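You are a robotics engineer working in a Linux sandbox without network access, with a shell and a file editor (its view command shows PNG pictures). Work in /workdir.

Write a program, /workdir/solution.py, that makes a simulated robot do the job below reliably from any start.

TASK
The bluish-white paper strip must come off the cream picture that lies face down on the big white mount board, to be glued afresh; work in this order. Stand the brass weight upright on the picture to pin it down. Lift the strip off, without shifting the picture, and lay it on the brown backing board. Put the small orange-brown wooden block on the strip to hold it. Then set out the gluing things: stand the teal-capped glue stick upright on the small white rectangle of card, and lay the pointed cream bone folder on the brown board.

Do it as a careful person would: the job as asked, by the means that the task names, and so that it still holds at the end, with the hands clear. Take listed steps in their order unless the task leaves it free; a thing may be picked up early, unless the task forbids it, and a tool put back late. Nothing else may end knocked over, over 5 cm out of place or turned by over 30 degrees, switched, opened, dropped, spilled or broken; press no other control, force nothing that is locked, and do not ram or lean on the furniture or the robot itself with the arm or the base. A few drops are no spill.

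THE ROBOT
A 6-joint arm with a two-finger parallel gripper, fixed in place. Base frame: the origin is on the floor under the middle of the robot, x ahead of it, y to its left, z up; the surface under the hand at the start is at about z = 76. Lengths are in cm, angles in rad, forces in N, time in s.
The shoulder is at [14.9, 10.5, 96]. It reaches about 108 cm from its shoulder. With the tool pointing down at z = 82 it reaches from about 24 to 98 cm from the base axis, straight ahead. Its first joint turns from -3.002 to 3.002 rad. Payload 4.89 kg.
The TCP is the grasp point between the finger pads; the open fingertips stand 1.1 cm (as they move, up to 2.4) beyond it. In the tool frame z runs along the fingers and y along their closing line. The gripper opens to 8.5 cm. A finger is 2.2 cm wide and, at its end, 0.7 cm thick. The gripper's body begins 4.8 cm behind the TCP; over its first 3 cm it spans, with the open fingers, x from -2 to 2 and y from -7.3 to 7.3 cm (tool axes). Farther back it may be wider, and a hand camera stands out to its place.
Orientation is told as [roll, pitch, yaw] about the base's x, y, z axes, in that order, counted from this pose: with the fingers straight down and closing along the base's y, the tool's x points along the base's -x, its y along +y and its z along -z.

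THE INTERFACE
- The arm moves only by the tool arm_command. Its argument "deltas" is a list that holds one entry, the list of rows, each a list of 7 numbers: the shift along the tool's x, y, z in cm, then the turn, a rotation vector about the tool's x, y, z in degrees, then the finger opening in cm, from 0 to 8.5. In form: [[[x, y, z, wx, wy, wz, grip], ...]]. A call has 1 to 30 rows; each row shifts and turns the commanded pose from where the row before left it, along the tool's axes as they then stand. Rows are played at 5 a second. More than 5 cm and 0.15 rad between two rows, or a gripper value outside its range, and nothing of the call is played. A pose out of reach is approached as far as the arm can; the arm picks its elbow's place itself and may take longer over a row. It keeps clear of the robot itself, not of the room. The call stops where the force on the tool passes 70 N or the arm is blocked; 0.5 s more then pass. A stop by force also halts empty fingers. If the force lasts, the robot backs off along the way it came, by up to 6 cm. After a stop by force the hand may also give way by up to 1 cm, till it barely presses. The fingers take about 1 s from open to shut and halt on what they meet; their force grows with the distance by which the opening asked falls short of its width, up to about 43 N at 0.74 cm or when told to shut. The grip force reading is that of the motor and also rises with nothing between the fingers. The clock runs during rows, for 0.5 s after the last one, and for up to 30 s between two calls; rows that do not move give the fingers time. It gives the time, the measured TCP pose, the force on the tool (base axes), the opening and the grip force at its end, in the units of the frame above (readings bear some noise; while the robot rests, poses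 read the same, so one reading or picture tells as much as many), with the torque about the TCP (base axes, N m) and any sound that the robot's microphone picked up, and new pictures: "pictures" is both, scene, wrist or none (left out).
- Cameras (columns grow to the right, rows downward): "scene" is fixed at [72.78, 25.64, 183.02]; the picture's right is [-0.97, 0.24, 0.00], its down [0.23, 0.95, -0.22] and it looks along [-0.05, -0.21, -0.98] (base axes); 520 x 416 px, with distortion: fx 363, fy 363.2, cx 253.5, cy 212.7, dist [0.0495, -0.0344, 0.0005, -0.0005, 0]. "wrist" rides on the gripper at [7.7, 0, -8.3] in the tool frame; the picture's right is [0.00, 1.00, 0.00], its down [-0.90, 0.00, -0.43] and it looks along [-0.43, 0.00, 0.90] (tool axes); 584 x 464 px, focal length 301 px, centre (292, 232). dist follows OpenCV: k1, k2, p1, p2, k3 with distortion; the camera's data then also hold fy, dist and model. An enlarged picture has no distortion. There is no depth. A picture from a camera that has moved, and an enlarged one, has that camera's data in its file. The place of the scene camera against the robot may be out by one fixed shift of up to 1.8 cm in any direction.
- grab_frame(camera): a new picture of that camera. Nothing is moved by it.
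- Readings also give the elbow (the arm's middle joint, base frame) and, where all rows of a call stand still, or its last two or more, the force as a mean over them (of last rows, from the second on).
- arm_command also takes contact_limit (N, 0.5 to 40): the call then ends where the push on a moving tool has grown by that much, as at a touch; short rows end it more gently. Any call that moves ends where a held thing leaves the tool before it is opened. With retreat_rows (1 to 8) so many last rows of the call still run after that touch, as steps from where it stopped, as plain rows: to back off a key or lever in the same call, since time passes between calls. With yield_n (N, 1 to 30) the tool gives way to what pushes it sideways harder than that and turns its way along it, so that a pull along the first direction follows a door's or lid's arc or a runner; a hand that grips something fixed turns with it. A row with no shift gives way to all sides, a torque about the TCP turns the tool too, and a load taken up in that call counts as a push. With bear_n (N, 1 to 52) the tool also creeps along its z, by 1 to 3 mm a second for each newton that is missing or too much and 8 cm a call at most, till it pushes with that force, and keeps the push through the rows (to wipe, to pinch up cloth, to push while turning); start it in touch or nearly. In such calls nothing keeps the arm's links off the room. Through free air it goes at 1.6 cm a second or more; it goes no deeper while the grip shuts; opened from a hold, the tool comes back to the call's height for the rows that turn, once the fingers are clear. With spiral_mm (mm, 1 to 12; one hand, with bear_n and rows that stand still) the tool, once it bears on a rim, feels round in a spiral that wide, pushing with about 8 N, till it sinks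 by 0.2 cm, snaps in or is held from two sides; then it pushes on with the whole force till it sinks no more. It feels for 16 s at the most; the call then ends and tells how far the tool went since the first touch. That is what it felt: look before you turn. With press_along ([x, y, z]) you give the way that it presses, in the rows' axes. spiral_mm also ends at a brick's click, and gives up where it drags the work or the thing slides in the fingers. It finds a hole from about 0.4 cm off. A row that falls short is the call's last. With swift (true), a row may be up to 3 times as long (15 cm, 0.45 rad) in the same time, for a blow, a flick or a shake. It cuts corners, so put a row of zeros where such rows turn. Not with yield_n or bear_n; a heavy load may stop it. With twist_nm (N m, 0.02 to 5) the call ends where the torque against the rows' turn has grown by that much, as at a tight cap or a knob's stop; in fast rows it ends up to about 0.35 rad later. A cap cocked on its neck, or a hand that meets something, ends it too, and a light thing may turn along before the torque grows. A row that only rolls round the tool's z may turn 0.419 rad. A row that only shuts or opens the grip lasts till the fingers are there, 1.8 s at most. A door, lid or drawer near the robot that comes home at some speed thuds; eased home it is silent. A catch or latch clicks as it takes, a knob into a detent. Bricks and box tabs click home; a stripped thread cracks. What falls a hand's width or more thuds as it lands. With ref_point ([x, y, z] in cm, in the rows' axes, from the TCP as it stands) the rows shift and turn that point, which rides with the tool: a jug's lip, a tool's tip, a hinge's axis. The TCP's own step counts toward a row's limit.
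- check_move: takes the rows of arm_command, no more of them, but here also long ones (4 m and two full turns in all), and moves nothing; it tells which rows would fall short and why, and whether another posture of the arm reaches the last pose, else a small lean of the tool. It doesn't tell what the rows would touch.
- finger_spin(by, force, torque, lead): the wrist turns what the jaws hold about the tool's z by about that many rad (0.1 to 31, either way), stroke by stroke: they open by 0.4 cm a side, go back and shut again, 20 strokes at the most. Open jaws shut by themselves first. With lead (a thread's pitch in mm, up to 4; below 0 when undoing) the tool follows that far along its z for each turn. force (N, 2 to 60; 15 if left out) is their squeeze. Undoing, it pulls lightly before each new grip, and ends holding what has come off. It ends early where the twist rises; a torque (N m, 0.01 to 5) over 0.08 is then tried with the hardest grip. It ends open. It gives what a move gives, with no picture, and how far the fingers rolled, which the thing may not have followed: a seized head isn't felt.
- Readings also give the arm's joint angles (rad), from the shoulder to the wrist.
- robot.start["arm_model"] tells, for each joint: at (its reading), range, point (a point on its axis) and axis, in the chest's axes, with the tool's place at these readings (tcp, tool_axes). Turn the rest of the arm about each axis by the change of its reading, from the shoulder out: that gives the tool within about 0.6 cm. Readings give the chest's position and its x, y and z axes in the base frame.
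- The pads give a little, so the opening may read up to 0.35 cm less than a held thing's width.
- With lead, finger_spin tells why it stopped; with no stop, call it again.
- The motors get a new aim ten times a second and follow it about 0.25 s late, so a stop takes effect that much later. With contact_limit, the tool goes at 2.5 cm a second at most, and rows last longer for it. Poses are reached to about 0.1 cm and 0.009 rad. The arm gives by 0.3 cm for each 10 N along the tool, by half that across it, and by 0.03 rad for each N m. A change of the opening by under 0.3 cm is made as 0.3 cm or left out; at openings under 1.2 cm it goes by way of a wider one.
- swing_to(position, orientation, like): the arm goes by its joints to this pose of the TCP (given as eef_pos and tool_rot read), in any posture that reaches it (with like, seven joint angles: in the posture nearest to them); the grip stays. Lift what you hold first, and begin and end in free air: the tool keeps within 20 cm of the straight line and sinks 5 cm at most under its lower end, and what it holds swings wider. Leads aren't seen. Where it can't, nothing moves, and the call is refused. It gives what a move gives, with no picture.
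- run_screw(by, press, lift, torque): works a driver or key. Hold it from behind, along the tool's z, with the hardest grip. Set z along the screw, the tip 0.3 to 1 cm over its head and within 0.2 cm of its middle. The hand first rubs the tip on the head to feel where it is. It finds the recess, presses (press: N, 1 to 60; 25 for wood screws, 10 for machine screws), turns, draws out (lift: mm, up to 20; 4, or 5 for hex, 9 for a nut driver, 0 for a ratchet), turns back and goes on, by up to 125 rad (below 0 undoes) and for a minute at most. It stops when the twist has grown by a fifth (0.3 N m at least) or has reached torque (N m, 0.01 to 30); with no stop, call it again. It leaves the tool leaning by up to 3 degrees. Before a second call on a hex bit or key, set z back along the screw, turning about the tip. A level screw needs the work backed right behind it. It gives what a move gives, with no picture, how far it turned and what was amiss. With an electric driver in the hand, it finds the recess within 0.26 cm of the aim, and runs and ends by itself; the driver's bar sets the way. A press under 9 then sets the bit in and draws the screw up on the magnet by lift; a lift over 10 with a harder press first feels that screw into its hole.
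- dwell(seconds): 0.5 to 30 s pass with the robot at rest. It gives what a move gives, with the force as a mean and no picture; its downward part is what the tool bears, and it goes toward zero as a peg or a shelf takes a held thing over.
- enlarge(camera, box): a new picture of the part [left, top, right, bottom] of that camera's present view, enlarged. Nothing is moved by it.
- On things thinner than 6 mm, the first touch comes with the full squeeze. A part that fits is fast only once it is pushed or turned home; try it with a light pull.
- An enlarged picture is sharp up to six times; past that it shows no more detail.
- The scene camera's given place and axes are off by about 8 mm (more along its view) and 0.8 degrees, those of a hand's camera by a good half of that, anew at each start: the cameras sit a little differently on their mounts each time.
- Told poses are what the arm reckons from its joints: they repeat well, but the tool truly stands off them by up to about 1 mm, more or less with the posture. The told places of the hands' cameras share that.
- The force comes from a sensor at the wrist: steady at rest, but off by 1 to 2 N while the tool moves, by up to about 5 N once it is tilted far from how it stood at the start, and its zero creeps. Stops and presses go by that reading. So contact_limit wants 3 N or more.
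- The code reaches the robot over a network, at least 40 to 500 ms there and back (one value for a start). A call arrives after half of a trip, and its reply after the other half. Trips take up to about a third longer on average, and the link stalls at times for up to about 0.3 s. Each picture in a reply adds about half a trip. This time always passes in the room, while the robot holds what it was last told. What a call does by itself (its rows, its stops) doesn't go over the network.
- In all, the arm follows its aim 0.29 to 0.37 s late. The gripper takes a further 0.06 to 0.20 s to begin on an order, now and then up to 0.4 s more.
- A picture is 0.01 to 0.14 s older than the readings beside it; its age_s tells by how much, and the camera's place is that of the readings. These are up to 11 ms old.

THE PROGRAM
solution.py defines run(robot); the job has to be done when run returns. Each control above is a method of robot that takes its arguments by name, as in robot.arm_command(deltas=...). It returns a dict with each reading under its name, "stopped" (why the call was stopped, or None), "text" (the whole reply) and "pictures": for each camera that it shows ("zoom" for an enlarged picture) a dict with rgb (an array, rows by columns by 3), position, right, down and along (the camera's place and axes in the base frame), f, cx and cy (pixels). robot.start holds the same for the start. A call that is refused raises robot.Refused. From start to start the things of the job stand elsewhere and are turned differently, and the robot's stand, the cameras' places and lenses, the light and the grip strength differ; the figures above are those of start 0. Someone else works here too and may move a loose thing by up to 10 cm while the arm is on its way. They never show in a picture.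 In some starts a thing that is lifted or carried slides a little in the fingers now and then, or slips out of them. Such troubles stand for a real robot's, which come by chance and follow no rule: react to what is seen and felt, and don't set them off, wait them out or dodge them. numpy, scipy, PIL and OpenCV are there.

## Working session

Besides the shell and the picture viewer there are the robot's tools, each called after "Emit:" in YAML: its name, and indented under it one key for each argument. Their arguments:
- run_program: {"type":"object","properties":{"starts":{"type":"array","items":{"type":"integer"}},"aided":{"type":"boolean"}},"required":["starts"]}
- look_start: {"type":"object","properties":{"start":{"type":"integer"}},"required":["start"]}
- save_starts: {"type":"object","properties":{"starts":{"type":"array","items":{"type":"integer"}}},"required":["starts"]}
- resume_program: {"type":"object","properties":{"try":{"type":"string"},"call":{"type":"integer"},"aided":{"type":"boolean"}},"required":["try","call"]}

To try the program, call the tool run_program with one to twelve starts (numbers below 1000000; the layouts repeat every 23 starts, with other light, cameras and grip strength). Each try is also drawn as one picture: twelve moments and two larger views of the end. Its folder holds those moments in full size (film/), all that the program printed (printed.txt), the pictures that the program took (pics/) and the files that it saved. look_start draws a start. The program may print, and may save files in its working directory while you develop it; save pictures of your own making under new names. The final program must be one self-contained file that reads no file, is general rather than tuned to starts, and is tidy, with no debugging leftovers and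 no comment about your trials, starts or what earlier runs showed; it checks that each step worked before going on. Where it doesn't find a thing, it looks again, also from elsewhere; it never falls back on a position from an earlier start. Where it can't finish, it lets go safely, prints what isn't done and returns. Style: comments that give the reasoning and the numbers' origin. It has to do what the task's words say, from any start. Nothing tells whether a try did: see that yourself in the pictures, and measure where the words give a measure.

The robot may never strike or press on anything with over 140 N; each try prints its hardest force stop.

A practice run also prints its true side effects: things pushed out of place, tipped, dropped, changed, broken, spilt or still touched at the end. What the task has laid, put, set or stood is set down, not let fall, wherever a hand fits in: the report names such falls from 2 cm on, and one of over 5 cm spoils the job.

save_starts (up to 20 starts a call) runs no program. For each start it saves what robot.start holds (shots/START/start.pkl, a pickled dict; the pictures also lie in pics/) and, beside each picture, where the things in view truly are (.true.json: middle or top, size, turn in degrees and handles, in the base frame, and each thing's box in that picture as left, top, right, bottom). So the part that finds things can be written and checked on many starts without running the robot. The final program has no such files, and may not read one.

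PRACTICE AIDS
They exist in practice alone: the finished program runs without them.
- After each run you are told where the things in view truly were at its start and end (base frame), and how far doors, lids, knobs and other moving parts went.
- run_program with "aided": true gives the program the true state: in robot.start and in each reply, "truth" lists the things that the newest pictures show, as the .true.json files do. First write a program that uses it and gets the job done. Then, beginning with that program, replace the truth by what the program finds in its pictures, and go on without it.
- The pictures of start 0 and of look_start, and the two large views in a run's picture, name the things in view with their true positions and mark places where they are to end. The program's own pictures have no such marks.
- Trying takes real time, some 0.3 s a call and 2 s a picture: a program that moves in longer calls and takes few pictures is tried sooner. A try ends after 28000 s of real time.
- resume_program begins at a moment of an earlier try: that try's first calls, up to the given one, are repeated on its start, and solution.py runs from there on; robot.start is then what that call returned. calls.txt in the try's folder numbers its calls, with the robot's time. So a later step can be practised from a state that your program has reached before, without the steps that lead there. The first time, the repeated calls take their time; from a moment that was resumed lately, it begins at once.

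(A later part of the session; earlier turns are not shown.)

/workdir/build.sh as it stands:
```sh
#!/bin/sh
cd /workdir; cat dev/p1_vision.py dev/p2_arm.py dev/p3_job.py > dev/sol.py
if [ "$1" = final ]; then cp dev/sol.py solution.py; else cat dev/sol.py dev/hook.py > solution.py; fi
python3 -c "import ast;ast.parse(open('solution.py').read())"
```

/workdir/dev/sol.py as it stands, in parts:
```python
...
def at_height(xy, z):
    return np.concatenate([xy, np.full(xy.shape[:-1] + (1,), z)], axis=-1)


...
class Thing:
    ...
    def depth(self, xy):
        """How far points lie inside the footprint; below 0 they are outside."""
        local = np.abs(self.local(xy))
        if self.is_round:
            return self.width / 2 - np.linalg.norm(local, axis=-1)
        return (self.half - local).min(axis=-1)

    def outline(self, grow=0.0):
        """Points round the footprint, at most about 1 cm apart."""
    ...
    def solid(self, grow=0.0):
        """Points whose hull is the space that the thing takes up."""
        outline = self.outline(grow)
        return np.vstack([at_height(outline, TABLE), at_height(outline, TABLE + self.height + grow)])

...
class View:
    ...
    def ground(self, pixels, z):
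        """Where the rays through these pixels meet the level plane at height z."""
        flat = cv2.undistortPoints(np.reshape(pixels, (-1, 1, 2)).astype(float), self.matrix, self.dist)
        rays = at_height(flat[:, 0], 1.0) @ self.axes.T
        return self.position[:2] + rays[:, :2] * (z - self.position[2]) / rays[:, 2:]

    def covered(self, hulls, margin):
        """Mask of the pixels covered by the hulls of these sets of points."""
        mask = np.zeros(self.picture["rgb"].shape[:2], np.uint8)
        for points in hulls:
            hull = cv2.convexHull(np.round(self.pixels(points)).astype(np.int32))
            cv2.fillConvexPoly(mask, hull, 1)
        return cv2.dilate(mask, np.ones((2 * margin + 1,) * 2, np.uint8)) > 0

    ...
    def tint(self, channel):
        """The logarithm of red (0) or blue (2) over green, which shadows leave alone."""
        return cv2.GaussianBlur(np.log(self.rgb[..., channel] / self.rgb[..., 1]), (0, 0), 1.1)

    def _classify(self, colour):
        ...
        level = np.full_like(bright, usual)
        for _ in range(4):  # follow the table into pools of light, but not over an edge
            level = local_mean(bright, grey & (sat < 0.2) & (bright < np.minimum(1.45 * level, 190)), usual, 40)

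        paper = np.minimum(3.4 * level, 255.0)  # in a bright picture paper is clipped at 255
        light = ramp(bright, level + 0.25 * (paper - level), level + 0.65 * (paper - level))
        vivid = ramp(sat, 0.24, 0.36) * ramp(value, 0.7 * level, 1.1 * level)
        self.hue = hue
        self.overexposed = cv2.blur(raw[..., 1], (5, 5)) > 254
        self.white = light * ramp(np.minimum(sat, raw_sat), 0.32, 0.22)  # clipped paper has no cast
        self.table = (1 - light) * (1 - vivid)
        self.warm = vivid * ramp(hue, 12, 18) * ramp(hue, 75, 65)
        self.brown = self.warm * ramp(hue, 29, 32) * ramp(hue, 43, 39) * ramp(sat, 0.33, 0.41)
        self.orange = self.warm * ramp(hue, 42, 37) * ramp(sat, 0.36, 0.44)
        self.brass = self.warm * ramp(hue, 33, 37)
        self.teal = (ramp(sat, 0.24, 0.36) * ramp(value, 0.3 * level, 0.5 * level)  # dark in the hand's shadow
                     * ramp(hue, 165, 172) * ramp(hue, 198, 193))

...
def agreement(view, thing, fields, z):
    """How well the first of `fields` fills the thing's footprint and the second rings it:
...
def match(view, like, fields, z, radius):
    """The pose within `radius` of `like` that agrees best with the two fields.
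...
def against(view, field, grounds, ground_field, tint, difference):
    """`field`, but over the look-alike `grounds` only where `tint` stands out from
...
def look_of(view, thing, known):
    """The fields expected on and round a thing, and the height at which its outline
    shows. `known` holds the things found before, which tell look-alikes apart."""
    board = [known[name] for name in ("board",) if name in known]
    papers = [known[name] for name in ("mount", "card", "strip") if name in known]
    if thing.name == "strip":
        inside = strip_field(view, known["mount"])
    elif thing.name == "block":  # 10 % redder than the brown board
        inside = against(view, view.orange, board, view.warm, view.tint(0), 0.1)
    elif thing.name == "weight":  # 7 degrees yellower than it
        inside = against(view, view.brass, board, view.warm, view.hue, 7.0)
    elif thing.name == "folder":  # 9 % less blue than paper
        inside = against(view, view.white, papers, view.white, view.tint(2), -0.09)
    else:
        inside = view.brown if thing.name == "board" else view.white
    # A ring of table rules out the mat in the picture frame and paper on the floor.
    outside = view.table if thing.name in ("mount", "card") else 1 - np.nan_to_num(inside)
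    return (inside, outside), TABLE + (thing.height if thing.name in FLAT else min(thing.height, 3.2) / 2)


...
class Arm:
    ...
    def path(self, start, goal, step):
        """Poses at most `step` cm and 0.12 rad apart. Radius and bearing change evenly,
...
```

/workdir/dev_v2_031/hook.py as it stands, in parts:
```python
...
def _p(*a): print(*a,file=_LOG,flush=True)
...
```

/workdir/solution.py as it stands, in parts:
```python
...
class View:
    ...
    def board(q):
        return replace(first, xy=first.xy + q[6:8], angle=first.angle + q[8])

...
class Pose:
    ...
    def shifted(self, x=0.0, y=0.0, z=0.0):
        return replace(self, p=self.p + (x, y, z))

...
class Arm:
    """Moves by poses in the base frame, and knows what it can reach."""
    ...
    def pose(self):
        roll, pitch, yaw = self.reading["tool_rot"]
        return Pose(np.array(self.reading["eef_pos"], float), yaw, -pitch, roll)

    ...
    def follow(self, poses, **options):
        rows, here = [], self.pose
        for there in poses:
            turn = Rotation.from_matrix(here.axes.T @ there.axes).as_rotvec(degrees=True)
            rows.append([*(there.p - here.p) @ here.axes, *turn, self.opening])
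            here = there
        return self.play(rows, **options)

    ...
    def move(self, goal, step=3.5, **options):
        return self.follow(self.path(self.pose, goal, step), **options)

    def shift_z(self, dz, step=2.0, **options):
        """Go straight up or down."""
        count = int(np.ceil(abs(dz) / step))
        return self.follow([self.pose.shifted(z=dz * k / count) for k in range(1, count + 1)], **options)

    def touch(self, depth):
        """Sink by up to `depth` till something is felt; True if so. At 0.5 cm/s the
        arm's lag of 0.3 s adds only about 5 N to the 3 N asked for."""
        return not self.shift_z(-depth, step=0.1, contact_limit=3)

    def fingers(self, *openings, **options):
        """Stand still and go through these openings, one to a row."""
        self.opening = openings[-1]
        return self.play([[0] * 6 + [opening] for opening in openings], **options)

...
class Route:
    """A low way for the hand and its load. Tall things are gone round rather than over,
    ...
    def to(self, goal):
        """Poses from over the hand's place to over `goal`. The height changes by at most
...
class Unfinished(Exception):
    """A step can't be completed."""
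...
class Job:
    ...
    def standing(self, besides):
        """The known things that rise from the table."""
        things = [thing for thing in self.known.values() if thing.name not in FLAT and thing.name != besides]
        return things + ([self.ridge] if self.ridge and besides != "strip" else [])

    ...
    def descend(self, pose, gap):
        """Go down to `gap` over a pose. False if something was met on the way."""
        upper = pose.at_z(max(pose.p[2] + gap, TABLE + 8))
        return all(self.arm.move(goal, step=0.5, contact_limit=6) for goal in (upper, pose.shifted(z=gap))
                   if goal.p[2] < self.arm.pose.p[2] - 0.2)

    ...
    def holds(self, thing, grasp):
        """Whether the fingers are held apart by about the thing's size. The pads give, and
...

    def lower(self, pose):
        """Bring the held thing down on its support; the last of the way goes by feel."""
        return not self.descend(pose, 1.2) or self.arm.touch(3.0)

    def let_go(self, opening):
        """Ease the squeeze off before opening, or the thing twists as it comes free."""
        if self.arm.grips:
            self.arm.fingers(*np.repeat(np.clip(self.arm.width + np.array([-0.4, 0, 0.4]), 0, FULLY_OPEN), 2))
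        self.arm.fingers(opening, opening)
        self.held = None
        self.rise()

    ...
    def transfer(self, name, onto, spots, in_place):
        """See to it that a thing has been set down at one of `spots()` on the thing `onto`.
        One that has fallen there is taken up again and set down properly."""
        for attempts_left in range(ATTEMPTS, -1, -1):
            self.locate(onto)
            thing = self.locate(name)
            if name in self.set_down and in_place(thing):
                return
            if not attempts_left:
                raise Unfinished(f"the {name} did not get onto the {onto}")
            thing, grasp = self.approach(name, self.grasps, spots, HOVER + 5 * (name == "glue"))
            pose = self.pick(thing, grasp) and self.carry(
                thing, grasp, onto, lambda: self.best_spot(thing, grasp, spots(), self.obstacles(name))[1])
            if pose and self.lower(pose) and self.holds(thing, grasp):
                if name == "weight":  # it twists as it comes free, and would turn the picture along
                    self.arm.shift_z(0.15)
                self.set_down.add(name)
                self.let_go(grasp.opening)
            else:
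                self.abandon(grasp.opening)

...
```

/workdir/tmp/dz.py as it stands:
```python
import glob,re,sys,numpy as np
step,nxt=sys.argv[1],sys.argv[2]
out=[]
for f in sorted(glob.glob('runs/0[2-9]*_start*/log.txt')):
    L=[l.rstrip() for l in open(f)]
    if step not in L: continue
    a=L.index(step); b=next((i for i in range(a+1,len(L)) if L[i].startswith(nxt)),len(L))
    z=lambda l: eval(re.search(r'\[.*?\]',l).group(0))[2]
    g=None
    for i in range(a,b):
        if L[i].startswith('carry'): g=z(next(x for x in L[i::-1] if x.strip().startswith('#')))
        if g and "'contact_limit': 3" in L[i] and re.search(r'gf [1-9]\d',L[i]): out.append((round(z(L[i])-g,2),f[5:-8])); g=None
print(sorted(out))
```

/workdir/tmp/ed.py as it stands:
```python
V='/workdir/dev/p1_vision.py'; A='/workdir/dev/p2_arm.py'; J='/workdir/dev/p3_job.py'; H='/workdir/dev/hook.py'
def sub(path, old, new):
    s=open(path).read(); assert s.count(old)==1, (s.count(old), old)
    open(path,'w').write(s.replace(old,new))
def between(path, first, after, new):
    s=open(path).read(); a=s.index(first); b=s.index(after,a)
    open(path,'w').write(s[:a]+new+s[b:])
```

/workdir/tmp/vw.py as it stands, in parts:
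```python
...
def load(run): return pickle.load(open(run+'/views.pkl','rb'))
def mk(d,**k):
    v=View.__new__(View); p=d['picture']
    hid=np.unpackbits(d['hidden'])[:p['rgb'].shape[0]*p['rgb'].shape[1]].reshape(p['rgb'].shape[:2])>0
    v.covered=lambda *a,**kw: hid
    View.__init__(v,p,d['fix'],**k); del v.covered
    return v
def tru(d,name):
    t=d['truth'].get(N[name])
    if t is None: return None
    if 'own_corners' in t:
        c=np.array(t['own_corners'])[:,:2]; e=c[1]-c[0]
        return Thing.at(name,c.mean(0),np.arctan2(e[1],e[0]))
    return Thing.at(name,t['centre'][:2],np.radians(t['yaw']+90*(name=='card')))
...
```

```bash
cd /workdir && cat > tmp/t1.py <<'EOF'
import sys; sys.path.insert(0,'/workdir/tmp')
from vw import *
for run,i in (('040_start23',30),('040_start23',69),('040_start23',68),('040_start23',32),('020_start6',32),('026_start9',21),('026_start10',20)):
    d=load('runs/'+run)[i]; b,bo=tru(d,'block'),tru(d,'board'); v=mk(d,table_colour=d['colour'])
    m=v.covered([at_height(b.outline(-0.4),77.7)],0)&~v.hidden
    o=v.covered([at_height(bo.outline(-1),76.3)],0)&~v.hidden&(v.warm>0.9)&~v.covered([b.solid(1)],0)
    near=o&v.covered([b.solid(4)],0)
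    rgb=d['picture']['rgb'].astype(float); hsv=cv2.cvtColor(v.rgb,cv2.COLOR_RGB2HSV)
    print(run,i,'block',np.median(rgb[m],0),np.median(hsv[m],0).round(2),'board',np.median(rgb[o],0),np.median(hsv[o],0).round(2),'near',np.median(rgb[near],0),'orange %.2f'%v.orange[m].mean(),'dR %.3f dB %.3f'%tuple(np.median(t[m])-np.median(t[o]) for t in (v.tint(0),v.tint(2))),v.table_colour.round())
EOF
python3 tmp/t1.py
```

```text
040_start23 30 block [255. 194. 117.] [ 38.41   0.48 239.84] board [241. 183. 120.] [ 36.03   0.44 226.77] near [240. 183. 121.] orange 0.63 dR -0.001 dB -0.087 [82. 75. 73.]
040_start23 69 block [255. 195. 118.] [ 39.12   0.47 239.45] board [242. 184. 122.] [ 36.13   0.43 227.5 ] near [243. 185. 123.] orange 0.54 dR -0.011 dB -0.082 [86. 79. 76.]
040_start23 68 block [255. 189. 119.] [ 35.55   0.47 239.95] board [228. 173. 114.] [ 36.09   0.44 215.15] near [233. 176. 116.] orange 0.87 dR 0.019 dB -0.037 [80. 74. 72.]
040_start23 32 block [255. 190. 114.] [ 37.31   0.49 239.24] board [241. 183. 121.] [ 36.1    0.43 226.43] near [236. 180. 119.] orange 0.80 dR 0.015 dB -0.091 [84. 78. 75.]
020_start6 32 block [255. 160.  73.] [ 37.84   0.57 210.63] board [244. 157.  87.] [ 35.05   0.46 201.63] near [242. 156.  86.] orange 0.77 dR 0.022 dB -0.194 [99. 79. 67.]
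026_start9 21 block [220. 150.  88.] [ 29.59   0.58 214.77] board [193. 151. 101.] [ 34.85   0.45 188.94] near [194. 152. 102.] orange 1.00 dR 0.140 dB -0.128 [70. 68. 67.]
026_start10 20 block [255.  171.   94.5] [ 34.07   0.52 225.28] board [230. 165.  97.] [ 36.95   0.45 204.35] near [230. 165.  97.] orange 1.00 dR 0.060 dB -0.055 [79. 69. 61.]
```

```bash
cd /workdir && cat > tmp/edit2.py <<'EOF'
import sys; sys.path.insert(0,'/workdir/tmp')
from ed import *
sub(V,'''        self.overexposed = cv2.blur(raw[..., 1], (5, 5)) > 254
''','''        self.red_clipped, self.overexposed = (cv2.blur(raw[..., channel], (5, 5)) > 254 for channel in (0, 1))
''')
sub(V,'''    elif thing.name == "block":  # 10 % redder than the brown board
        inside = against(view, view.orange, board, view.warm, view.tint(0), 0.1)
''','''    elif thing.name == "block":  # 10 % redder than the brown board; in glare, 6 % less blue
        glare = view.red_clipped & view.covered([ground.solid() for ground in board], 0)
        inside = np.where(glare, against(view, view.warm, board, view.warm, view.tint(2), -0.06),
                          against(view, view.orange, board, view.warm, view.tint(0), 0.1))
''')
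EOF
python3 tmp/edit2.py && ./build.sh && cat > tmp/blockcmp.py <<'EOF'
import sys; sys.path.insert(0,'/workdir/tmp')
from vw import *
import os
rows=[]
for run in sorted(glob.glob('runs/0[2-9]*_start*')):
    if not os.path.exists(run+'/views.pkl'): continue
    try: V=load(run)
    except Exception: continue
    for i,d in list(enumerate(V)):
        if d.get('picture') is None or 'colour' not in d or d['held']: continue
        b,bo=tru(d,'block'),tru(d,'board')
        if b is None or bo is None or bo.depth(b.xy)<0: continue
        if np.linalg.norm(np.array(d['picture']['position'][:2])-b.xy)>28: continue
        v=mk(d,table_colour=d['colour'])
        r=[]
        for f in (against(v,v.orange,[bo],v.warm,v.tint(0),0.1),look_of(v,b,{'board':bo})[0][0]):
            s,sh=agreement(v,b,(f,1-f),76.7); 
            g=f*~v.covered([b.solid(1)],0)*v.covered([bo.solid(0)],0); m=match(v,b,(g,1-g),76.7,13); r+=[s,agreement(v,m,(g,1-g),76.7)[0]]
        if sh>0.45: rows.append((run[5:],i,*np.round(r,2)))
R=np.array([r[2:] for r in rows],float); print(len(R),'min',R.min(0),'p5',np.percentile(R,5,axis=0),'median',np.median(R,0),'max',R.max(0))
for r in rows:
    if min(r[2],r[4])<0.7 or max(r[3],r[5])>0.3: print(r[0],r[1],*r[2:])
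EOF
python3 tmp/blockcmp.py; python3 tmp/show.py tmp/a.png 026_start9:29:block 040_start23:69:block
```

```text
191 min [ 0.         -1.          0.52999997 -1.        ] p5 [ 0.57499999 -1.          0.70999998 -1.        ] median [0.92 0.   0.92 0.  ] max [1.   0.06 1.   0.06]
020_start6 32 0.07 0.0 0.64 0.0
026_start10 20 0.64 0.0 0.73 0.0
026_start9 21 0.57 0.0 0.57 0.0
026_start9 29 0.59 0.0 0.59 0.0
026_start9 35 0.59 0.0 0.59 0.0
040_start23 30 0.0 0.0 0.71 0.0
040_start23 31 0.22 0.0 0.69 0.0
040_start23 32 0.02 0.0 0.57 0.0
040_start23 34 0.58 0.0 0.76 0.0
040_start23 56 0.2 0.0 0.69 0.0
040_start23 60 0.29 0.0 0.73 0.0
040_start23 66 0.19 0.0 0.71 0.0
040_start23 68 0.29 0.0 0.53 0.0
040_start23 69 0.0 0.0 0.58 0.0
```

View /workdir/tmp/a.png

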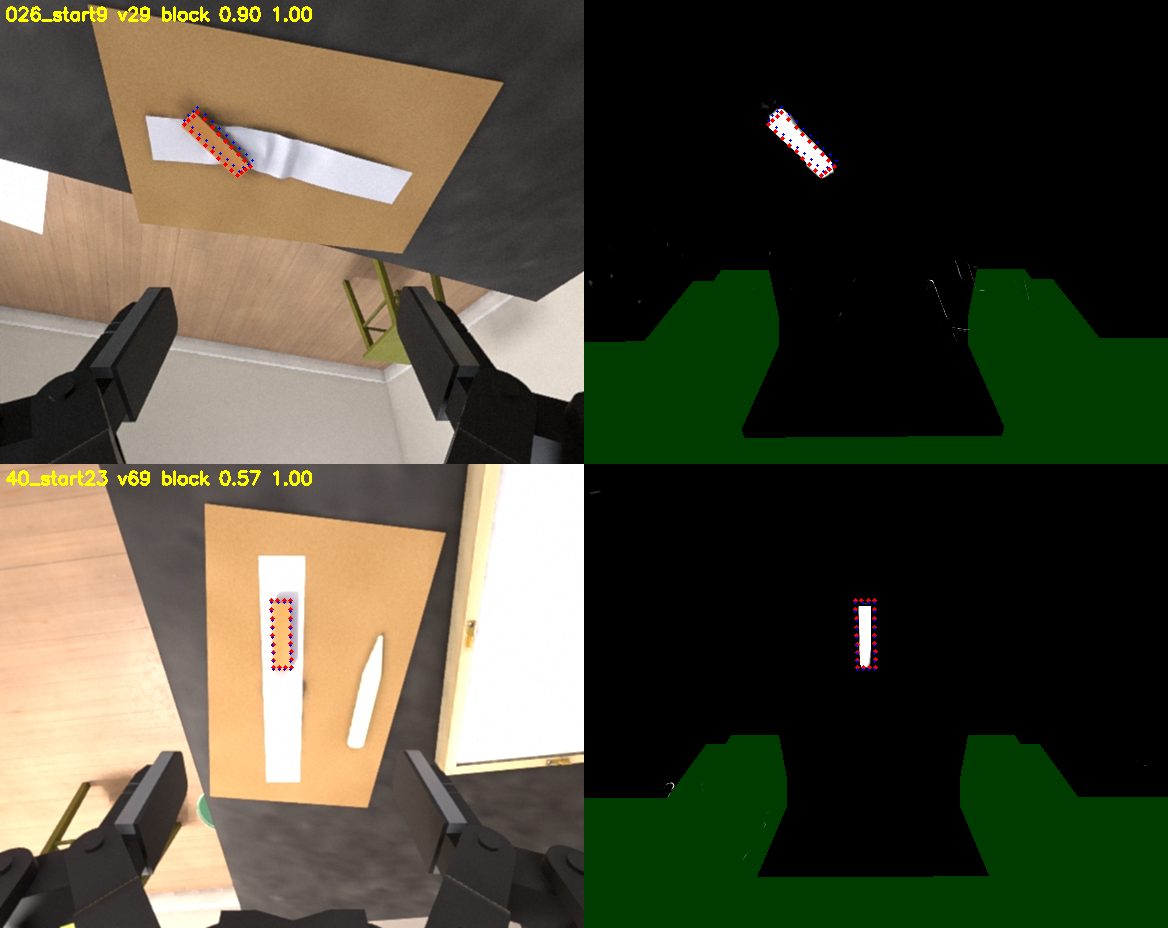

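```bash
cd /workdir && cat > tmp/edit3.py <<'EOF'
import sys; sys.path.insert(0,'/workdir/tmp')
from ed import *
sub(V,'''        self.red_clipped, self.overexposed = (cv2.blur(raw[..., channel], (5, 5)) > 254 for channel in (0, 1))
''','''        self.red_clipped = raw[..., 0] > 245
        self.overexposed = cv2.blur(raw[..., 1], (5, 5)) > 254
''')
sub(V,'''        inside = np.where(glare, against(view, view.warm, board, view.warm, view.tint(2), -0.06),
                          against(view, view.orange, board, view.warm, view.tint(0), 0.1))
''','''        inside = np.maximum(against(view, view.orange, board, view.warm, view.tint(0), 0.1),
                            against(view, view.warm * glare, board, view.warm, view.tint(2), -0.06))
''')
EOF
python3 tmp/edit3.py && ./build.sh && python3 tmp/blockcmp.py
```

```text
191 min [ 0.   -1.    0.56 -1.  ] p5 [ 0.57499999 -1.          0.75       -1.        ] median [0.92       0.         0.92000002 0.        ] max [1.   0.06 1.   0.06]
020_start6 32 0.07 0.0 0.86 0.0
026_start10 20 0.64 0.0 0.77 0.0
026_start9 21 0.57 0.0 0.57 0.0
026_start9 29 0.59 0.0 0.59 0.0
026_start9 35 0.59 0.0 0.59 0.0
040_start23 30 0.0 0.0 0.79 0.0
040_start23 31 0.22 0.0 0.77 0.0
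040_start23 32 0.02 0.0 0.68 0.0
040_start23 34 0.58 0.0 0.79 0.0
040_start23 56 0.2 0.0 0.79 0.0
040_start23 60 0.29 0.0 0.81 0.0
040_start23 66 0.19 0.0 0.81 0.0
040_start23 68 0.29 0.0 0.56 0.0
040_start23 69 0.0 0.0 0.61 0.0
```

```bash
cd /workdir && python3 tmp/dz.py stand_weight move_strip | sed "s/'0[0-9]*_start[0-9]*'//g; s/, )//g; s/(//g"; python3 tmp/dz.py lay_folder stand_weight | sed "s/'0[0-9]*_start[0-9]*'//g; s/, )//g; s/(//g"; python3 tmp/dz.py stand_glue lay_folder | sed "s/'0[0-9]*_start[0-9]*'//g; s/, )//g; s/(//g"
```

```text
[-0.06, -0.03, -0.03, 0.0, 0.01, 0.01, 0.02, 0.02, 0.02, 0.02, 0.02, 0.02, 0.02, 0.02, 0.03, 0.03, 0.03, 0.03, 0.03, 0.04, 0.04, 0.04, 0.04, 0.05, 0.05, 0.05, 0.05, 0.05, 0.05, 0.05, 0.05, 0.05, 0.05, 0.06, 0.06, 0.07, 0.07, 0.07, 0.08, 0.09, 0.1, 0.44, 0.48, 0.52, 0.89]
[-0.02, -0.02, -0.01, 0.0, 0.0, 0.01, 0.02, 0.18, 0.24, 0.27, 0.28, 0.28, 0.28, 0.29, 0.29, 0.29, 0.3, 0.31, 0.31, 0.31, 0.31, 0.31, 0.32, 0.32, 0.32, 0.32, 0.32, 0.33, 0.33, 0.33, 0.33, 0.33, 0.34, 0.34, 0.42, 0.48, 0.48, 0.53, 0.54, 0.57, 0.83]
[-0.01, 0.0, 0.08, 0.08, 0.1, 0.1, 0.11, 0.11, 0.11, 0.11, 0.11, 0.11, 0.11, 0.12, 0.12, 0.12, 0.12, 0.12, 0.12, 0.12, 0.12, 0.12, 0.12, 0.13, 0.13, 0.13, 0.13, 0.13, 0.13, 0.13, 0.13, 0.13, 0.13, 0.13, 0.13, 0.14, 0.14, 0.14, 0.14, 0.14, 0.15, 0.44, 1.61, 1.61]
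```

```bash
cd /workdir && cat > tmp/edit4.py <<'EOF'
import sys; sys.path.insert(0,'/workdir/tmp')
from ed import *
between(J,'    def lower(self, pose):','    def let_go(self','''    def level(self, xy):
        """The thickness of the board that lies at a place, if any."""
        return max(board.height * (board.depth(xy) > 0) for board in (self.known["mount"], self.known["board"]))

    def lower(self, thing, pose):
        """Bring the held thing down on its support; the last of the way goes by feel.
        Loose paper skids away under a thing that is pressed on it, so weight and block
        stop 0.2 cm over the board under that paper, or come up again if they touch."""
        arm = self.arm
        if thing.name not in ("weight", "block"):
            return not self.descend(pose, 1.2) or arm.touch(3.0)
        z = pose.p[2] + self.level(pose.p[:2]) - self.level(thing.xy) + 0.2
        if not self.descend(pose, 1.2) or arm.touch(arm.pose.p[2] - z):
            arm.shift_z(0.25)
        return True

''')
sub(J,'''            if pose and self.lower(pose) and self.holds(thing, grasp):
                if name == "weight":  # it twists as it comes free, and would turn the picture along
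                    self.arm.shift_z(0.15)
''','''            if pose and self.lower(thing, pose) and self.holds(thing, grasp):
''')
sub(J,'''            if not attempts_left:
                raise Unfinished("the strip did not get onto the brown board")
''','''            if not attempts_left or "block" in self.set_down:  # with the block on it, it has to stay
                raise Unfinished("the strip does not lie wholly on the brown board")
''')
EOF
python3 tmp/edit4.py && cat >> dev/hook.py <<'EOF'
_INJ=None
exec(open('/dev/null').read()) if False else None
EOF
sed -i '$ d' dev/hook.py; sed -i '$ d' dev/hook.py
cat > dev/inj.py <<'EOF'

# ---- fault injection (development only)
_follow=Arm.follow; _carry=Job.carry; _done=set()
def _carry2(self,thing,grasp,onto,destination):
    n=thing.name
    if n in INJECT and n not in _done:
        _done.add(n); arm=self.arm
        goal=destination()
        poses=Route(arm,self.load,self.clutter,self.standing(n),self.known["mount"]).to(goal)
        poses[:1]=arm.path(arm.pose,poses[0],0.8)
        k=max(3,int(len(poses)*INJECT[n]))
        arm.follow(poses[:k]); _p('INJECT',n); keep=arm.opening
        if n=='glue':
            arm.move(replace(arm.pose,lean=arm.pose.lean+TIP),step=1.0)
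        if n=='block' and ROLL:
            arm.move(replace(arm.pose.shifted(z=1.5),roll=0.9),step=1.0)
        arm.fingers(4.5,4.5,4.5)
        if n in('glue','block'): arm.shift_z(4); arm.move(replace(arm.pose,lean=0.0,roll=0.0))
        arm.fingers(keep,keep)
        self.known[n]=replace(thing,xy=arm.pose.p[:2])
        return None
    return _carry(self,thing,grasp,onto,destination)
Job.carry=_carry2
EOF
./build.sh && (cat dev/inj.py; echo "INJECT={'strip':0.55,'glue':0.4,'block':0.4}; TIP=0.5; ROLL=True") >> solution.py; tail -5 dev/hook.py
```

```text
_run=run
def run(robot):
    try: _run(_Spy(robot))
    finally:
        _pic(); _pk.dump(_V,open('views.pkl','wb')); print(_C,_E)
```

Emit:
run_program:
  starts: [1,4,6,15,20,22]
  aided: true

```text
start 1: the program ran to its end; ended at 536 s after 272 calls; force stops 0; side effects: none; picture: runs/042_start1/film.png
truly, at the start (base frame, cm): brass paper weight middle [57.7, -6.6, 78.2], turned 124.0 degrees; watercolour picture middle [87.5, -27.1, 76.1], its own corners [[96.3, -40.9, 76.2], [95.2, -12.6, 76.2], [78.8, -13.2, 76.2], [79.9, -41.5, 76.2]], 100% lying open; picture's paper strip middle [80.7, -27.5, 76.2], its own corners [[84.2, -42.1, 76.3], [81.9, -12.5, 76.3], [77.2, -12.9, 76.2], [79.5, -42.5, 76.2]], 100% lying open; brown backing board middle [93.6, 17.0, 76.1], turned -95.0 degrees; pine offcut middle [58.7, -21.0, 76.7], turned -56.0 degrees; glue stick middle [59.6, -13.9, 80.8], turned 44.0 degrees; mount board offcut middle [55.0, -32.3, 76.1], turned 91.0 degrees; bone folder middle [59.7, -40.9, 76.3], turned -168.0 degrees; left turn button middle [59.7, 3.1, 79.2], turned to 0.0 degrees (shut 0.0, open 90.0); filler sheet middle [58.5, 22.1, 78.5],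 its own corners [[68.0, 6.6, 78.5], [68.0, 37.6, 78.5], [49.0, 37.6, 78.5], [49.0, 6.6, 78.5]], 100% lying open; white window mat middle [58.5, 22.1, 78.4], turned 90.0 degrees; far turn button middle [46.1, 20.9, 79.2], turned to 0.0 degrees (shut 0.0, open 90.0); pine picture frame middle [58.5, 22.1, 77.5], turned 90.0 degrees; near turn button middle [70.9, 23.3, 79.2], turned to 0.0 degrees (shut 0.0, open 90.0); green pencil middle [49.5, -11.5, 76.4], turned 74.0 degrees; right turn button middle [57.3, 41.1, 79.2], turned to 0.0 degrees (shut 0.0, open 90.0)
truly, at the end (base frame, cm): brass paper weight middle [88.4, -33.8, 78.2], turned -132.0 degrees; watercolour picture middle [87.5, -27.1, 76.1], its own corners [[96.3, -40.9, 76.2], [95.2, -12.6, 76.2], [78.8, -13.3, 76.2], [79.9, -41.5, 76.2]], 100% lying open; picture's paper strip middle [94.0, 14.3, 76.5], its own corners [[95.2, 0.7, 76.4], [97.8, 27.0, 76.4], [93.2, 27.6, 76.3], [90.6, 1.0, 76.3]], 97% lying open; brown backing board middle [93.6, 17.0, 76.1], turned -95.0 degrees; pine offcut middle [93.5, 9.1, 77.0], turned 84.0 degrees; glue stick middle [55.1, -32.2, 81.0], turned -152.0 degrees; mount board offcut middle [55.0, -32.3, 76.1], turned 91.0 degrees; bone folder middle [86.1, 17.7, 76.6], turned -95.0 degrees; green pencil middle [49.5, -11.5, 76.4], turned 74.0 degrees; aluminium ruler middle [67.8, -53.3, 76.4], turned 92.0 degrees; eraser middle [80.7, -52.6, 76.9], turned 33.0 degrees; white mount board middle [87.4, -26.8, 76.1], turned 92.0 degrees; left turn button middle [59.7, 3.1, 79.2], turned to 0.0 degrees (shut 0.0, open 90.0); second length of tape middle [80.8, -60.4, 77.5], its own corners [[81.9, -59.0, 76.1], [80.5, -62.3, 76.1], [80.5, -61.9, 79.0], [81.8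, -59.1, 79.0]], 19% lying open
truly, parts that move: left turn button turns from 0 (shut) to 90 (open) degrees: 0 at the start, 0 to 0 on the way, 0 at the end; far turn button turns from 0 (shut) to 90 (open) degrees: 0 at the start, 0 to 0 on the way, 0 at the end; near turn button turns from 0 (shut) to 90 (open) degrees: 0 at the start, 0 to 0 on the way, 0 at the end; right turn button turns from 0 (shut) to 90 (open) degrees: 0 at the start, 0 to 0 on the way, 0 at the end
{'weight': 'pPC', 'h': [1.6, 1.6, 1.6, 1.6, 4.3, 1.6, 2.0, 1.6, 1.6, 1.6], 'strip': 'PPCL', 'block': 'PPC', 'glue': 'PPC', 'folder': 'PcPcPC', 'pic': 0.1} ['v6 gone weight', 'v18 strip e1.2', 'v19 strip e1.2', 'v27 strip e1.0', 'v33 strip e1.0', 'v46 strip e1.0', '#219 stopped in row 30: the held thing left the to', 'v50 strip e1.0', '#239 stopped in row 6: the held thing left the too', 'v55 strip e1.0', 'v56 strip e1.0']

start 4: the program ran to its end; ended at 434 s after 219 calls; force stops 0; side effects: none; picture: runs/042_start4/film.png
truly, at the start (base frame, cm): brass paper weight middle [52.2, -45.1, 78.2], turned -81.0 degrees; watercolour picture middle [52.5, -22.9, 76.1], its own corners [[43.7, -9.1, 76.2], [44.8, -37.4, 76.2], [61.2, -36.8, 76.2], [60.1, -8.5, 76.2]], 100% lying open; picture's paper strip middle [59.3, -22.5, 76.2], its own corners [[55.8, -7.9, 76.3], [58.1, -37.5, 76.3], [62.8, -37.1, 76.2], [60.5, -7.5, 76.2]], 100% lying open; brown backing board middle [48.0, -71.8, 76.1], turned -106.0 degrees; pine offcut middle [77.2, -33.3, 76.7], turned 55.0 degrees; glue stick middle [67.5, -35.8, 80.8], turned -69.0 degrees; mount board offcut middle [88.7, -11.4, 76.1], turned -68.0 degrees; bone folder middle [73.8, -20.0, 76.3], turned 85.0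 degrees; white mount board middle [52.6, -23.2, 76.1], turned -88.0 degrees; eraser middle [59.3, 2.6, 76.9], turned -147.0 degrees; third length of tape middle [56.4, 9.2, 77.5], its own corners [[54.9, 10.1, 76.1], [58.0, 9.0, 76.1], [58.1, 9.1, 79.0], [55.0, 10.0, 79.0]], 18% lying open; fourth length of tape middle [54.9, 11.8, 77.5], its own corners [[55.6, 13.4, 76.1], [54.9, 10.2, 76.1], [55.0, 10.1, 79.0], [55.7, 13.4, 79.0]], 19% lying open; opened tape roll middle [57.1, 11.4, 77.5], turned -90.0 degrees; aluminium ruler middle [72.2, 3.3, 76.4], turned -88.0 degrees
truly, at the end (base frame, cm): brass paper weight middle [51.8, -16.4, 78.2], turned -50.0 degrees; watercolour picture middle [52.5, -23.0, 76.1], its own corners [[43.7, -9.1, 76.2], [44.8, -37.4, 76.2], [61.2, -36.8, 76.2], [60.1, -8.5, 76.2]], 100% lying open; picture's paper strip middle [50.2, -72.0, 76.6], its own corners [[52.6, -58.9, 76.4], [44.3, -83.7, 77.1], [48.8, -84.8, 77.0], [57.0, -60.6, 76.3]], 94% lying open; brown backing board middle [48.0, -71.8, 76.1], turned -106.0 degrees; pine offcut middle [52.3, -65.8, 77.0], turned 71.0 degrees; glue stick middle [88.7, -11.6, 81.0], turned 142.0 degrees; mount board offcut middle [88.7, -11.4, 76.1], turned -68.0 degrees; bone folder middle [42.1, -70.0, 76.6], turned 73.0 degrees; aluminium ruler middle [72.2, 3.3, 76.4], turned -88.0 degrees; green pencil middle [90.5, -38.5, 76.4], turned -106.0 degrees; eraser middle [59.3, 2.6, 76.9], turned -147.0 degrees
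truly, parts that move: left turn button turns from 0 (shut) to 90 (open) degrees: 0 at the start, 0 to 0 on the way, 0 at the end; near turn button turns from 0 (shut) to 90 (open) degrees: 0 at the start, 0 to 0 on the way, 0 at the end; far turn button turns from 0 (shut) to 90 (open) degrees: 0 at the start, 0 to 0 on the way, 0 at the end; right turn button turns from 0 (shut) to 90 (open) degrees: 0 at the start, 0 to 0 on the way, 0 at the end
{'weight': 'PC', 'h': [1.6, 1.6, 1.6, 4.3, 1.6, 1.6, 2.0, 1.6], 'strip': 'PPCL', 'block': 'PPC', 'glue': 'PPC', 'folder': 'PC', 'pic': 0.0} ['v14 strip e1.1', 'v15 strip e1.1', 'v30 folder e1.2']

start 6: the program ran to its end; ended at 265 s after 131 calls; force stops 0; side effects: none; picture: runs/042_start6/film.png
truly, at the start (base frame, cm): brass paper weight middle [65.2, -49.8, 78.2], turned -180.0 degrees; watercolour picture middle [56.2, -25.0, 76.1], its own corners [[59.8, -9.1, 76.2], [40.6, -29.9, 76.2], [52.6, -41.0, 76.2], [71.9, -20.2, 76.2]], 100% lying open; picture's paper strip middle [61.4, -29.6, 76.2], its own corners [[69.3, -16.8, 76.3], [50.0, -39.3, 76.3], [53.5, -42.3, 76.2], [72.8, -19.8, 76.2]], 100% lying open; brown backing board middle [25.5, -53.7, 76.1], turned -135.0 degrees; pine offcut middle [49.8, -51.2, 76.7], turned -140.0 degrees; glue stick middle [57.6, -62.6, 80.8], turned 16.0 degrees; mount board offcut middle [78.3, -45.2, 76.1], turned 46.0 degrees; bone folder middle [84.5, -32.2, 76.3], turned -11.0 degrees; white mount board middle [56.2, -25.3, 76.1], turned -133.0 degrees; eraser middle [79.1, -11.8, 76.9], turned 168.0 degrees; third length of tape middle [81.8, -5.1, 77.5], its own corners [[81.4, -3.4, 76.1], [82.8, -6.4, 76.1], [82.9, -6.4,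 79.0], [81.3, -3.5, 79.0]], 18% lying open; fourth length of tape middle [82.6, -2.2, 77.5], its own corners [[84.1, -1.6, 76.1], [81.4, -3.3, 76.1], [81.3, -3.4, 79.0], [84.2, -1.6, 79.0]], 19% lying open; opened tape roll middle [83.8, -4.0, 77.5], turned -135.0 degrees; second length of tape middle [84.6, -6.2, 77.5], its own corners [[82.8, -6.4, 76.1], [86.1, -5.1, 76.1], [85.9, -5.4, 79.0], [83.0, -6.4, 79.0]], 19% lying open; aluminium ruler middle [88.8, -20.4, 76.4], turned -133.0 degrees
truly, at the end (base frame, cm): brass paper weight middle [60.4, -19.7, 78.2], turned -150.0 degrees; watercolour picture middle [56.2, -25.0, 76.1], its own corners [[59.8, -9.1, 76.2], [40.6, -29.9, 76.2], [52.7, -41.0, 76.2], [71.9, -20.2, 76.2]], 100% lying open; picture's paper strip middle [25.8, -62.6, 76.8], its own corners [[24.3, -51.7, 76.5], [26.2, -74.8, 76.3], [30.5, -73.3, 76.7], [28.9, -52.6, 76.4]], 83% lying open; brown backing board middle [25.5, -53.7, 76.1], turned -135.0 degrees; pine offcut middle [49.8, -51.2, 76.7], turned -140.0 degrees; glue stick middle [57.6, -62.6, 80.8], turned 16.0 degrees; mount board offcut middle [78.3, -45.2, 76.1], turned 46.0 degrees; bone folder middle [84.5, -32.2, 76.3], turned -11.0 degrees; white mount board middle [56.2, -25.3, 76.1], turned -133.0 degrees; fourth length of tape middle [82.6, -2.2, 77.5], its own corners [[84.1, -1.6, 76.1], [81.4, -3.3, 76.1], [81.3, -3.4, 79.0], [84.2, -1.6, 79.0]], 19% lying open; third length of tape middle [81.8, -5.1, 77.5], its own corners [[81.4, -3.4, 76.1], [82.8, -6.4, 76.1], [82.9, -6.4, 79.0], [81.3, -3.5, 79.0]], 18% lying open; eraser middle [79.1, -11.8, 76.9], turned 168.0 degrees; opened tape roll middle [83.8, -4.0, 77.5], turned -135.0 degrees; second length of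 tape middle [84.6, -6.2, 77.5], its own corners [[82.8, -6.4, 76.1], [86.1, -5.1, 76.1], [85.9, -5.4, 79.0], [83.0, -6.4, 79.0]], 19% lying open
truly, parts that move: left turn button turns from 0 (shut) to 90 (open) degrees: 0 at the start, 0 to 0 on the way, 0 at the end; near turn button turns from 0 (shut) to 90 (open) degrees: 0 at the start, 0 to 0 on the way, 0 at the end
Stopped: the strip is nowhere to be seen. Not done: lay the strip on the brown board; put the block on the strip; stand the glue stick on the card; lay the bone folder on the brown board
{'weight': 'PC', 'h': [1.6, 1.6, 1.6], 'strip': 'PpPCL', 'pic': 0.1} ['v14 strip e1.0', 'v15 strip e1.0', 'v18 no strip', 'v19 no strip', 'v20 no strip', 'v21 strip e8.1', 'v22 strip e8.1', 'v26 no strip', 'v27 no strip', 'v28 no strip']

start 15: the program ran to its end; ended at 354 s after 179 calls; force stops 0; side effects: glue stick tipped; picture: runs/042_start15/film.png
truly, at the start (base frame, cm): brass paper weight middle [48.3, 76.2, 78.2], turned 62.0 degrees; watercolour picture middle [37.9, 47.5, 76.1], its own corners [[24.1, 38.7, 76.2], [52.4, 39.8, 76.2], [51.8, 56.2, 76.2], [23.5, 55.1, 76.2]], 100% lying open; picture's paper strip middle [37.5, 54.3, 76.2], its own corners [[22.9, 50.8, 76.3], [52.5, 53.1, 76.3], [52.1, 57.8, 76.2], [22.5, 55.5, 76.2]], 100% lying open; brown backing board middle [80.0, 44.0, 76.1], turned 2.0 degrees; pine offcut middle [47.6, 67.5, 76.7], turned 113.0 degrees; glue stick middle [63.4, 58.2, 80.8], turned -129.0 degrees; mount board offcut middle [30.9, 81.7, 76.1], turned -19.0 degrees; bone folder middle [34.1, 65.6, 76.3], turned -153.0 degrees; first length of tape middle [1.6, 52.7, 77.6], its own corners [[2.7, 54.5, 76.1], [1.6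, 50.6, 76.4], [1.6, 50.5, 79.0], [3.0, 54.5, 79.0]], 18% lying open; fourth length of tape middle [3.2, 49.9, 77.5], its own corners [[1.6, 50.6, 76.1], [4.8, 49.9, 76.1], [4.9, 50.0, 79.0], [1.6, 50.7, 79.0]], 19% lying open; opened tape roll middle [3.6, 52.1, 77.5], turned 0.0 degrees; third length of tape middle [5.8, 51.4, 77.5], its own corners [[4.9, 49.9, 76.1], [6.0, 53.0, 76.1], [5.9, 53.1, 79.0], [5.0, 50.0, 79.0]], 18% lying open; eraser middle [12.4, 54.3, 76.9], turned -57.0 degrees; aluminium ruler middle [11.7, 67.2, 76.4], turned 2.0 degrees
truly, at the end (base frame, cm): watercolour picture middle [37.9, 47.5, 76.1], its own corners [[24.1, 38.7, 76.2], [52.4, 39.8, 76.2], [51.8, 56.2, 76.2], [23.5, 55.1, 76.2]], 100% lying open; picture's paper strip middle [78.9, 46.1, 76.7], its own corners [[66.4, 43.8, 76.4], [91.4, 43.8, 76.5], [91.3, 48.5, 76.9], [66.5, 48.5, 76.3]], 87% lying open; brown backing board middle [80.0, 44.0, 76.1], turned 2.0 degrees; pine offcut middle [72.9, 46.2, 77.1], turned 0.0 degrees; glue stick middle [54.0, 64.4, 77.3], turned -37.0 degrees; mount board offcut middle [30.9, 81.7, 76.1], turned -19.0 degrees; bone folder middle [34.1, 65.6, 76.3], turned -153.0 degrees; left turn button middle [68.1, 75.3, 79.2], turned to 0.0 degrees (shut 0.0, open 90.0); white mount board middle [38.2, 47.6, 76.1], turned 2.0 degrees; green pencil middle [53.5, 85.5, 76.4], turned -16.0 degrees; near turn button middle [88.3, 64.1, 79.2], turned to 0.0 degrees (shut 0.0, open 90.0); filler sheet middle [87.1, 76.5, 78.5], its own corners [[71.6, 67.0, 78.5], [102.6, 67.0, 78.5], [102.6, 86.0, 78.5], [71.6, 86.0, 78.5]], 100% lying open; white window mat middle [87.1, 76.5, 78.4], turned 0.0 degrees; pine picture frame middle [87.1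, 76.5, 77.5], turned 0.0 degrees
truly, parts that move: left turn button turns from 0 (shut) to 90 (open) degrees: 0 at the start, 0 to 0 on the way, 0 at the end; far turn button turns from 0 (shut) to 90 (open) degrees: 0 at the start, 0 to 0 on the way, 0 at the end; near turn button turns from 0 (shut) to 90 (open) degrees: 0 at the start, 0 to 0 on the way, 0 at the end
Stopped: the hand finds no room to take the glue and set it down. Not done: stand the glue stick on the card; lay the bone folder on the brown board
{'weight': 'PC', 'h': [2.3, 1.6, 1.6, 1.6, 1.6, 1.6], 'strip': 'PPCL', 'block': 'PPC', 'glue': 'P', 'pic': 0.1} ['#71 stopped in row 7: the held thing left the too', 'v18 strip e1.7', 'v23 strip e1.7', 'v29 strip e1.7', 'nograsp glue', 'v38 glue e3.3', 'nograsp glue', 'v40 glue e3.3', 'nograsp glue', 'v42 glue e3.3', 'nograsp glue', 'v44 glue e3.3', 'nograsp glue', 'v46 glue e3.3']

start 20: the program ran to its end; ended at 427 s after 222 calls; force stops 0; side effects: none; picture: runs/042_start20/film.png
truly, at the start (base frame, cm): brass paper weight middle [70.7, -12.7, 78.2], turned 112.0 degrees; watercolour picture middle [87.5, -27.0, 76.1], its own corners [[96.3, -40.8, 76.2], [95.2, -12.6, 76.2], [78.8, -13.2, 76.2], [79.9, -41.5, 76.2]], 100% lying open; picture's paper strip middle [80.7, -27.5, 76.2], its own corners [[84.2, -42.1, 76.3], [81.9, -12.5, 76.3], [77.2, -12.8, 76.2], [79.5, -42.5, 76.2]], 100% lying open; brown backing board middle [89.5, 17.4, 76.1], turned 78.0 degrees; pine offcut middle [59.9, -16.2, 76.7], turned -4.0 degrees; glue stick middle [57.0, -5.0, 80.8], turned 5.0 degrees; mount board offcut middle [52.8, -37.6, 76.1], turned 112.0 degrees; bone folder middle [70.0, -25.0, 76.3], turned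 -83.0 degrees; green pencil middle [49.5, -11.5, 76.4], turned 74.0 degrees; left turn button middle [59.7, 3.1, 79.2], turned to 0.0 degrees (shut 0.0, open 90.0); far turn button middle [46.0, 20.9, 79.2], turned to 0.0 degrees (shut 0.0, open 90.0)
truly, at the end (base frame, cm): brass paper weight middle [88.2, -33.8, 78.2], turned 141.0 degrees; watercolour picture middle [87.6, -27.0, 76.1], its own corners [[96.3, -40.9, 76.2], [95.2, -12.6, 76.2], [78.8, -13.2, 76.2], [79.9, -41.5, 76.2]], 100% lying open; picture's paper strip middle [91.0, 15.6, 76.4], its own corners [[90.6, 1.8, 76.4], [96.0, 28.5, 76.4], [91.5, 29.5, 76.3], [86.1, 2.8, 76.3]], 100% lying open; brown backing board middle [89.5, 17.4, 76.1], turned 78.0 degrees; pine offcut middle [89.7, 10.4, 77.0], turned 77.0 degrees; glue stick middle [52.6, -37.6, 81.0], turned 149.0 degrees; mount board offcut middle [52.8, -37.6, 76.1], turned 112.0 degrees; bone folder middle [81.9, 19.0, 76.6], turned 78.0 degrees; aluminium ruler middle [67.8, -53.3, 76.4], turned 92.0 degrees; green pencil middle [49.5, -11.5, 76.4], turned 74.0 degrees; eraser middle [80.7, -52.5, 76.9], turned 33.0 degrees; second length of tape middle [80.9, -60.4, 77.5], its own corners [[81.9, -59.0, 76.1], [80.5, -62.2, 76.1], [80.5, -61.8, 79.0], [81.9, -59.1, 79.0]], 19% lying open; white mount board middle [87.4, -26.8, 76.1], turned 92.0 degrees; third length of tape middle [83.6, -59.2, 77.5], its own corners [[85.1, -60.1, 76.1], [82.0, -59.0, 76.1], [81.9, -59.1, 79.0], [85.0, -60.0, 79.0]], 18% lying open
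truly, parts that move: left turn button turns from 0 (shut) to 90 (open) degrees: 0 at the start, 0 to 0 on the way, 0 at the end; far turn button turns from 0 (shut) to 90 (open) degrees: 0 at the start, 0 to 0 on the way, 0 at the end; near turn button turns from 0 (shut) to 90 (open) degrees: 0 at the start, 0 to 0 on the way, 0 at the end; right turn button turns from 0 (shut) to 90 (open) degrees: 0 at the start, 0 to 0 on the way, 0 at the end
{'weight': 'PC', 'h': [1.6, 1.6, 1.6, 1.6, 1.6, 1.6, 3.6, 2.3], 'strip': 'PPCL', 'block': 'PPC', 'glue': 'PPC', 'folder': 'PC', 'pic': 0.1} ['v14 strip e1.1', 'v15 strip e1.2', 'v37 glue e3.6']

start 22: the program ran to its end; ended at 547 s after 243 calls; force stops 0; side effects: none; picture: runs/042_start22/film.png
truly, at the start (base frame, cm): brass paper weight middle [63.4, -49.9, 78.2], turned -15.0 degrees; watercolour picture middle [47.5, -27.9, 76.1], its own corners [[38.7, -14.1, 76.2], [39.8, -42.4, 76.2], [56.2, -41.8, 76.2], [55.1, -13.5, 76.2]], 100% lying open; picture's paper strip middle [54.3, -27.5, 76.2], its own corners [[50.8, -12.9, 76.3], [53.1, -42.5, 76.3], [57.8, -42.1, 76.2], [55.5, -12.5, 76.2]], 100% lying open; brown backing board middle [46.0, -70.0, 76.1], turned -90.0 degrees; pine offcut middle [73.3, -22.7, 76.7], turned 50.0 degrees; glue stick middle [78.8, -37.9, 80.8], turned -106.0 degrees; mount board offcut middle [87.0, -24.3, 76.1], turned -49.0 degrees; bone folder middle [82.1, -8.4, 76.3], turned 172.0 degrees; white mount board middle [47.6, -28.2, 76.1], turned -88.0 degrees
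truly, at the end (base frame, cm): brass paper weight middle [46.6, -21.2, 78.2], turned -18.0 degrees; watercolour picture middle [47.7, -28.0, 76.1], its own corners [[39.1, -14.0, 76.2], [39.8, -42.3, 76.2], [56.2, -41.9, 76.6], [55.5, -13.6, 76.2]], 100% lying open; picture's paper strip middle [51.5, -91.8, 76.5], its own corners [[42.9, -82.5, 76.4], [58.4, -102.4, 76.1], [61.5, -98.9, 76.1], [47.0, -80.2, 76.3]], 92% lying open; brown backing board middle [46.0, -70.0, 76.1], turned -90.0 degrees; pine offcut middle [49.5, -87.7, 77.0], turned -43.0 degrees; glue stick middle [78.8, -37.9, 80.8], turned -106.0 degrees; mount board offcut middle [87.0, -24.3, 76.1], turned -49.0 degrees; bone folder middle [82.1, -8.4, 76.3], turned 172.0 degrees; first length of tape middle [52.7, 8.4, 77.6], its own corners [[54.5, 7.3, 76.1], [50.6, 8.4, 76.4], [50.5, 8.4, 79.0], [54.5, 7.0, 79.0]], 18% lying open; fourth length of tape middle [49.9, 6.8, 77.5], its own corners [[50.6, 8.4, 76.1], [49.9, 5.2, 76.1], [50.0, 5.1, 79.0], [50.7, 8.4, 79.0]], 19% lying open; opened tape roll middle [52.1, 6.4, 77.5], turned -90.0 degrees; second length of tape middle [54.2, 5.4, 77.5], its own corners [[53.1, 4.0, 76.1], [54.5, 7.3, 76.1], [54.5, 6.9, 79.0], [53.2, 4.1, 79.0]], 19% lying open; third length of tape middle [51.4, 4.2, 77.5], its own corners [[49.9, 5.1, 76.1], [53.0, 4.0, 76.1], [53.1, 4.1, 79.0], [50.0, 5.0, 79.0]], 18% lying open; eraser middle [54.3, -2.4, 76.9], turned -147.0 degrees; aluminium ruler middle [67.2, -1.7, 76.4], turned -88.0 degrees
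truly, parts that move: left turn button turns from 0 (shut) to 90 (open) degrees: 0 at the start, 0 to 0 on the way, 0 at the end; near turn button turns from 0 (shut) to 90 (open) degrees: 0 at the start, 0 to 0 on the way, 0 at the end; far turn button turns from 0 (shut) to 90 (open) degrees: 0 at the start, 0 to 0 on the way, 0 at the end; right turn button turns from 0 (shut) to 90 (open) degrees: 0 at the start, 0 to 0 on the way, 0 at the end
Stopped: the strip is nowhere to be seen. Not done: put the block on the strip; stand the glue stick on the card; lay the bone folder on the brown board
{'weight': 'PC', 'h': [1.8, 1.6, 1.6, 1.6, 1.6, 2.7, 1.6, 1.6, 1.6], 'strip': 'PPCL', 'block': 'PPCPCPCPCPC', 'pic': 0.41} ['v18 strip e1.9', 'v23 strip e1.7', 'v29 strip e2.0', 'v34 no strip', 'v35 no strip', 'v36 strip e8.0', 'v37 no strip', 'v42 no strip', 'v43 no strip', 'v44 no strip', 'v49 no strip', 'v50 no strip', 'v51 no strip', 'v56 no strip', 'v57 no strip', 'v58 no strip']
```

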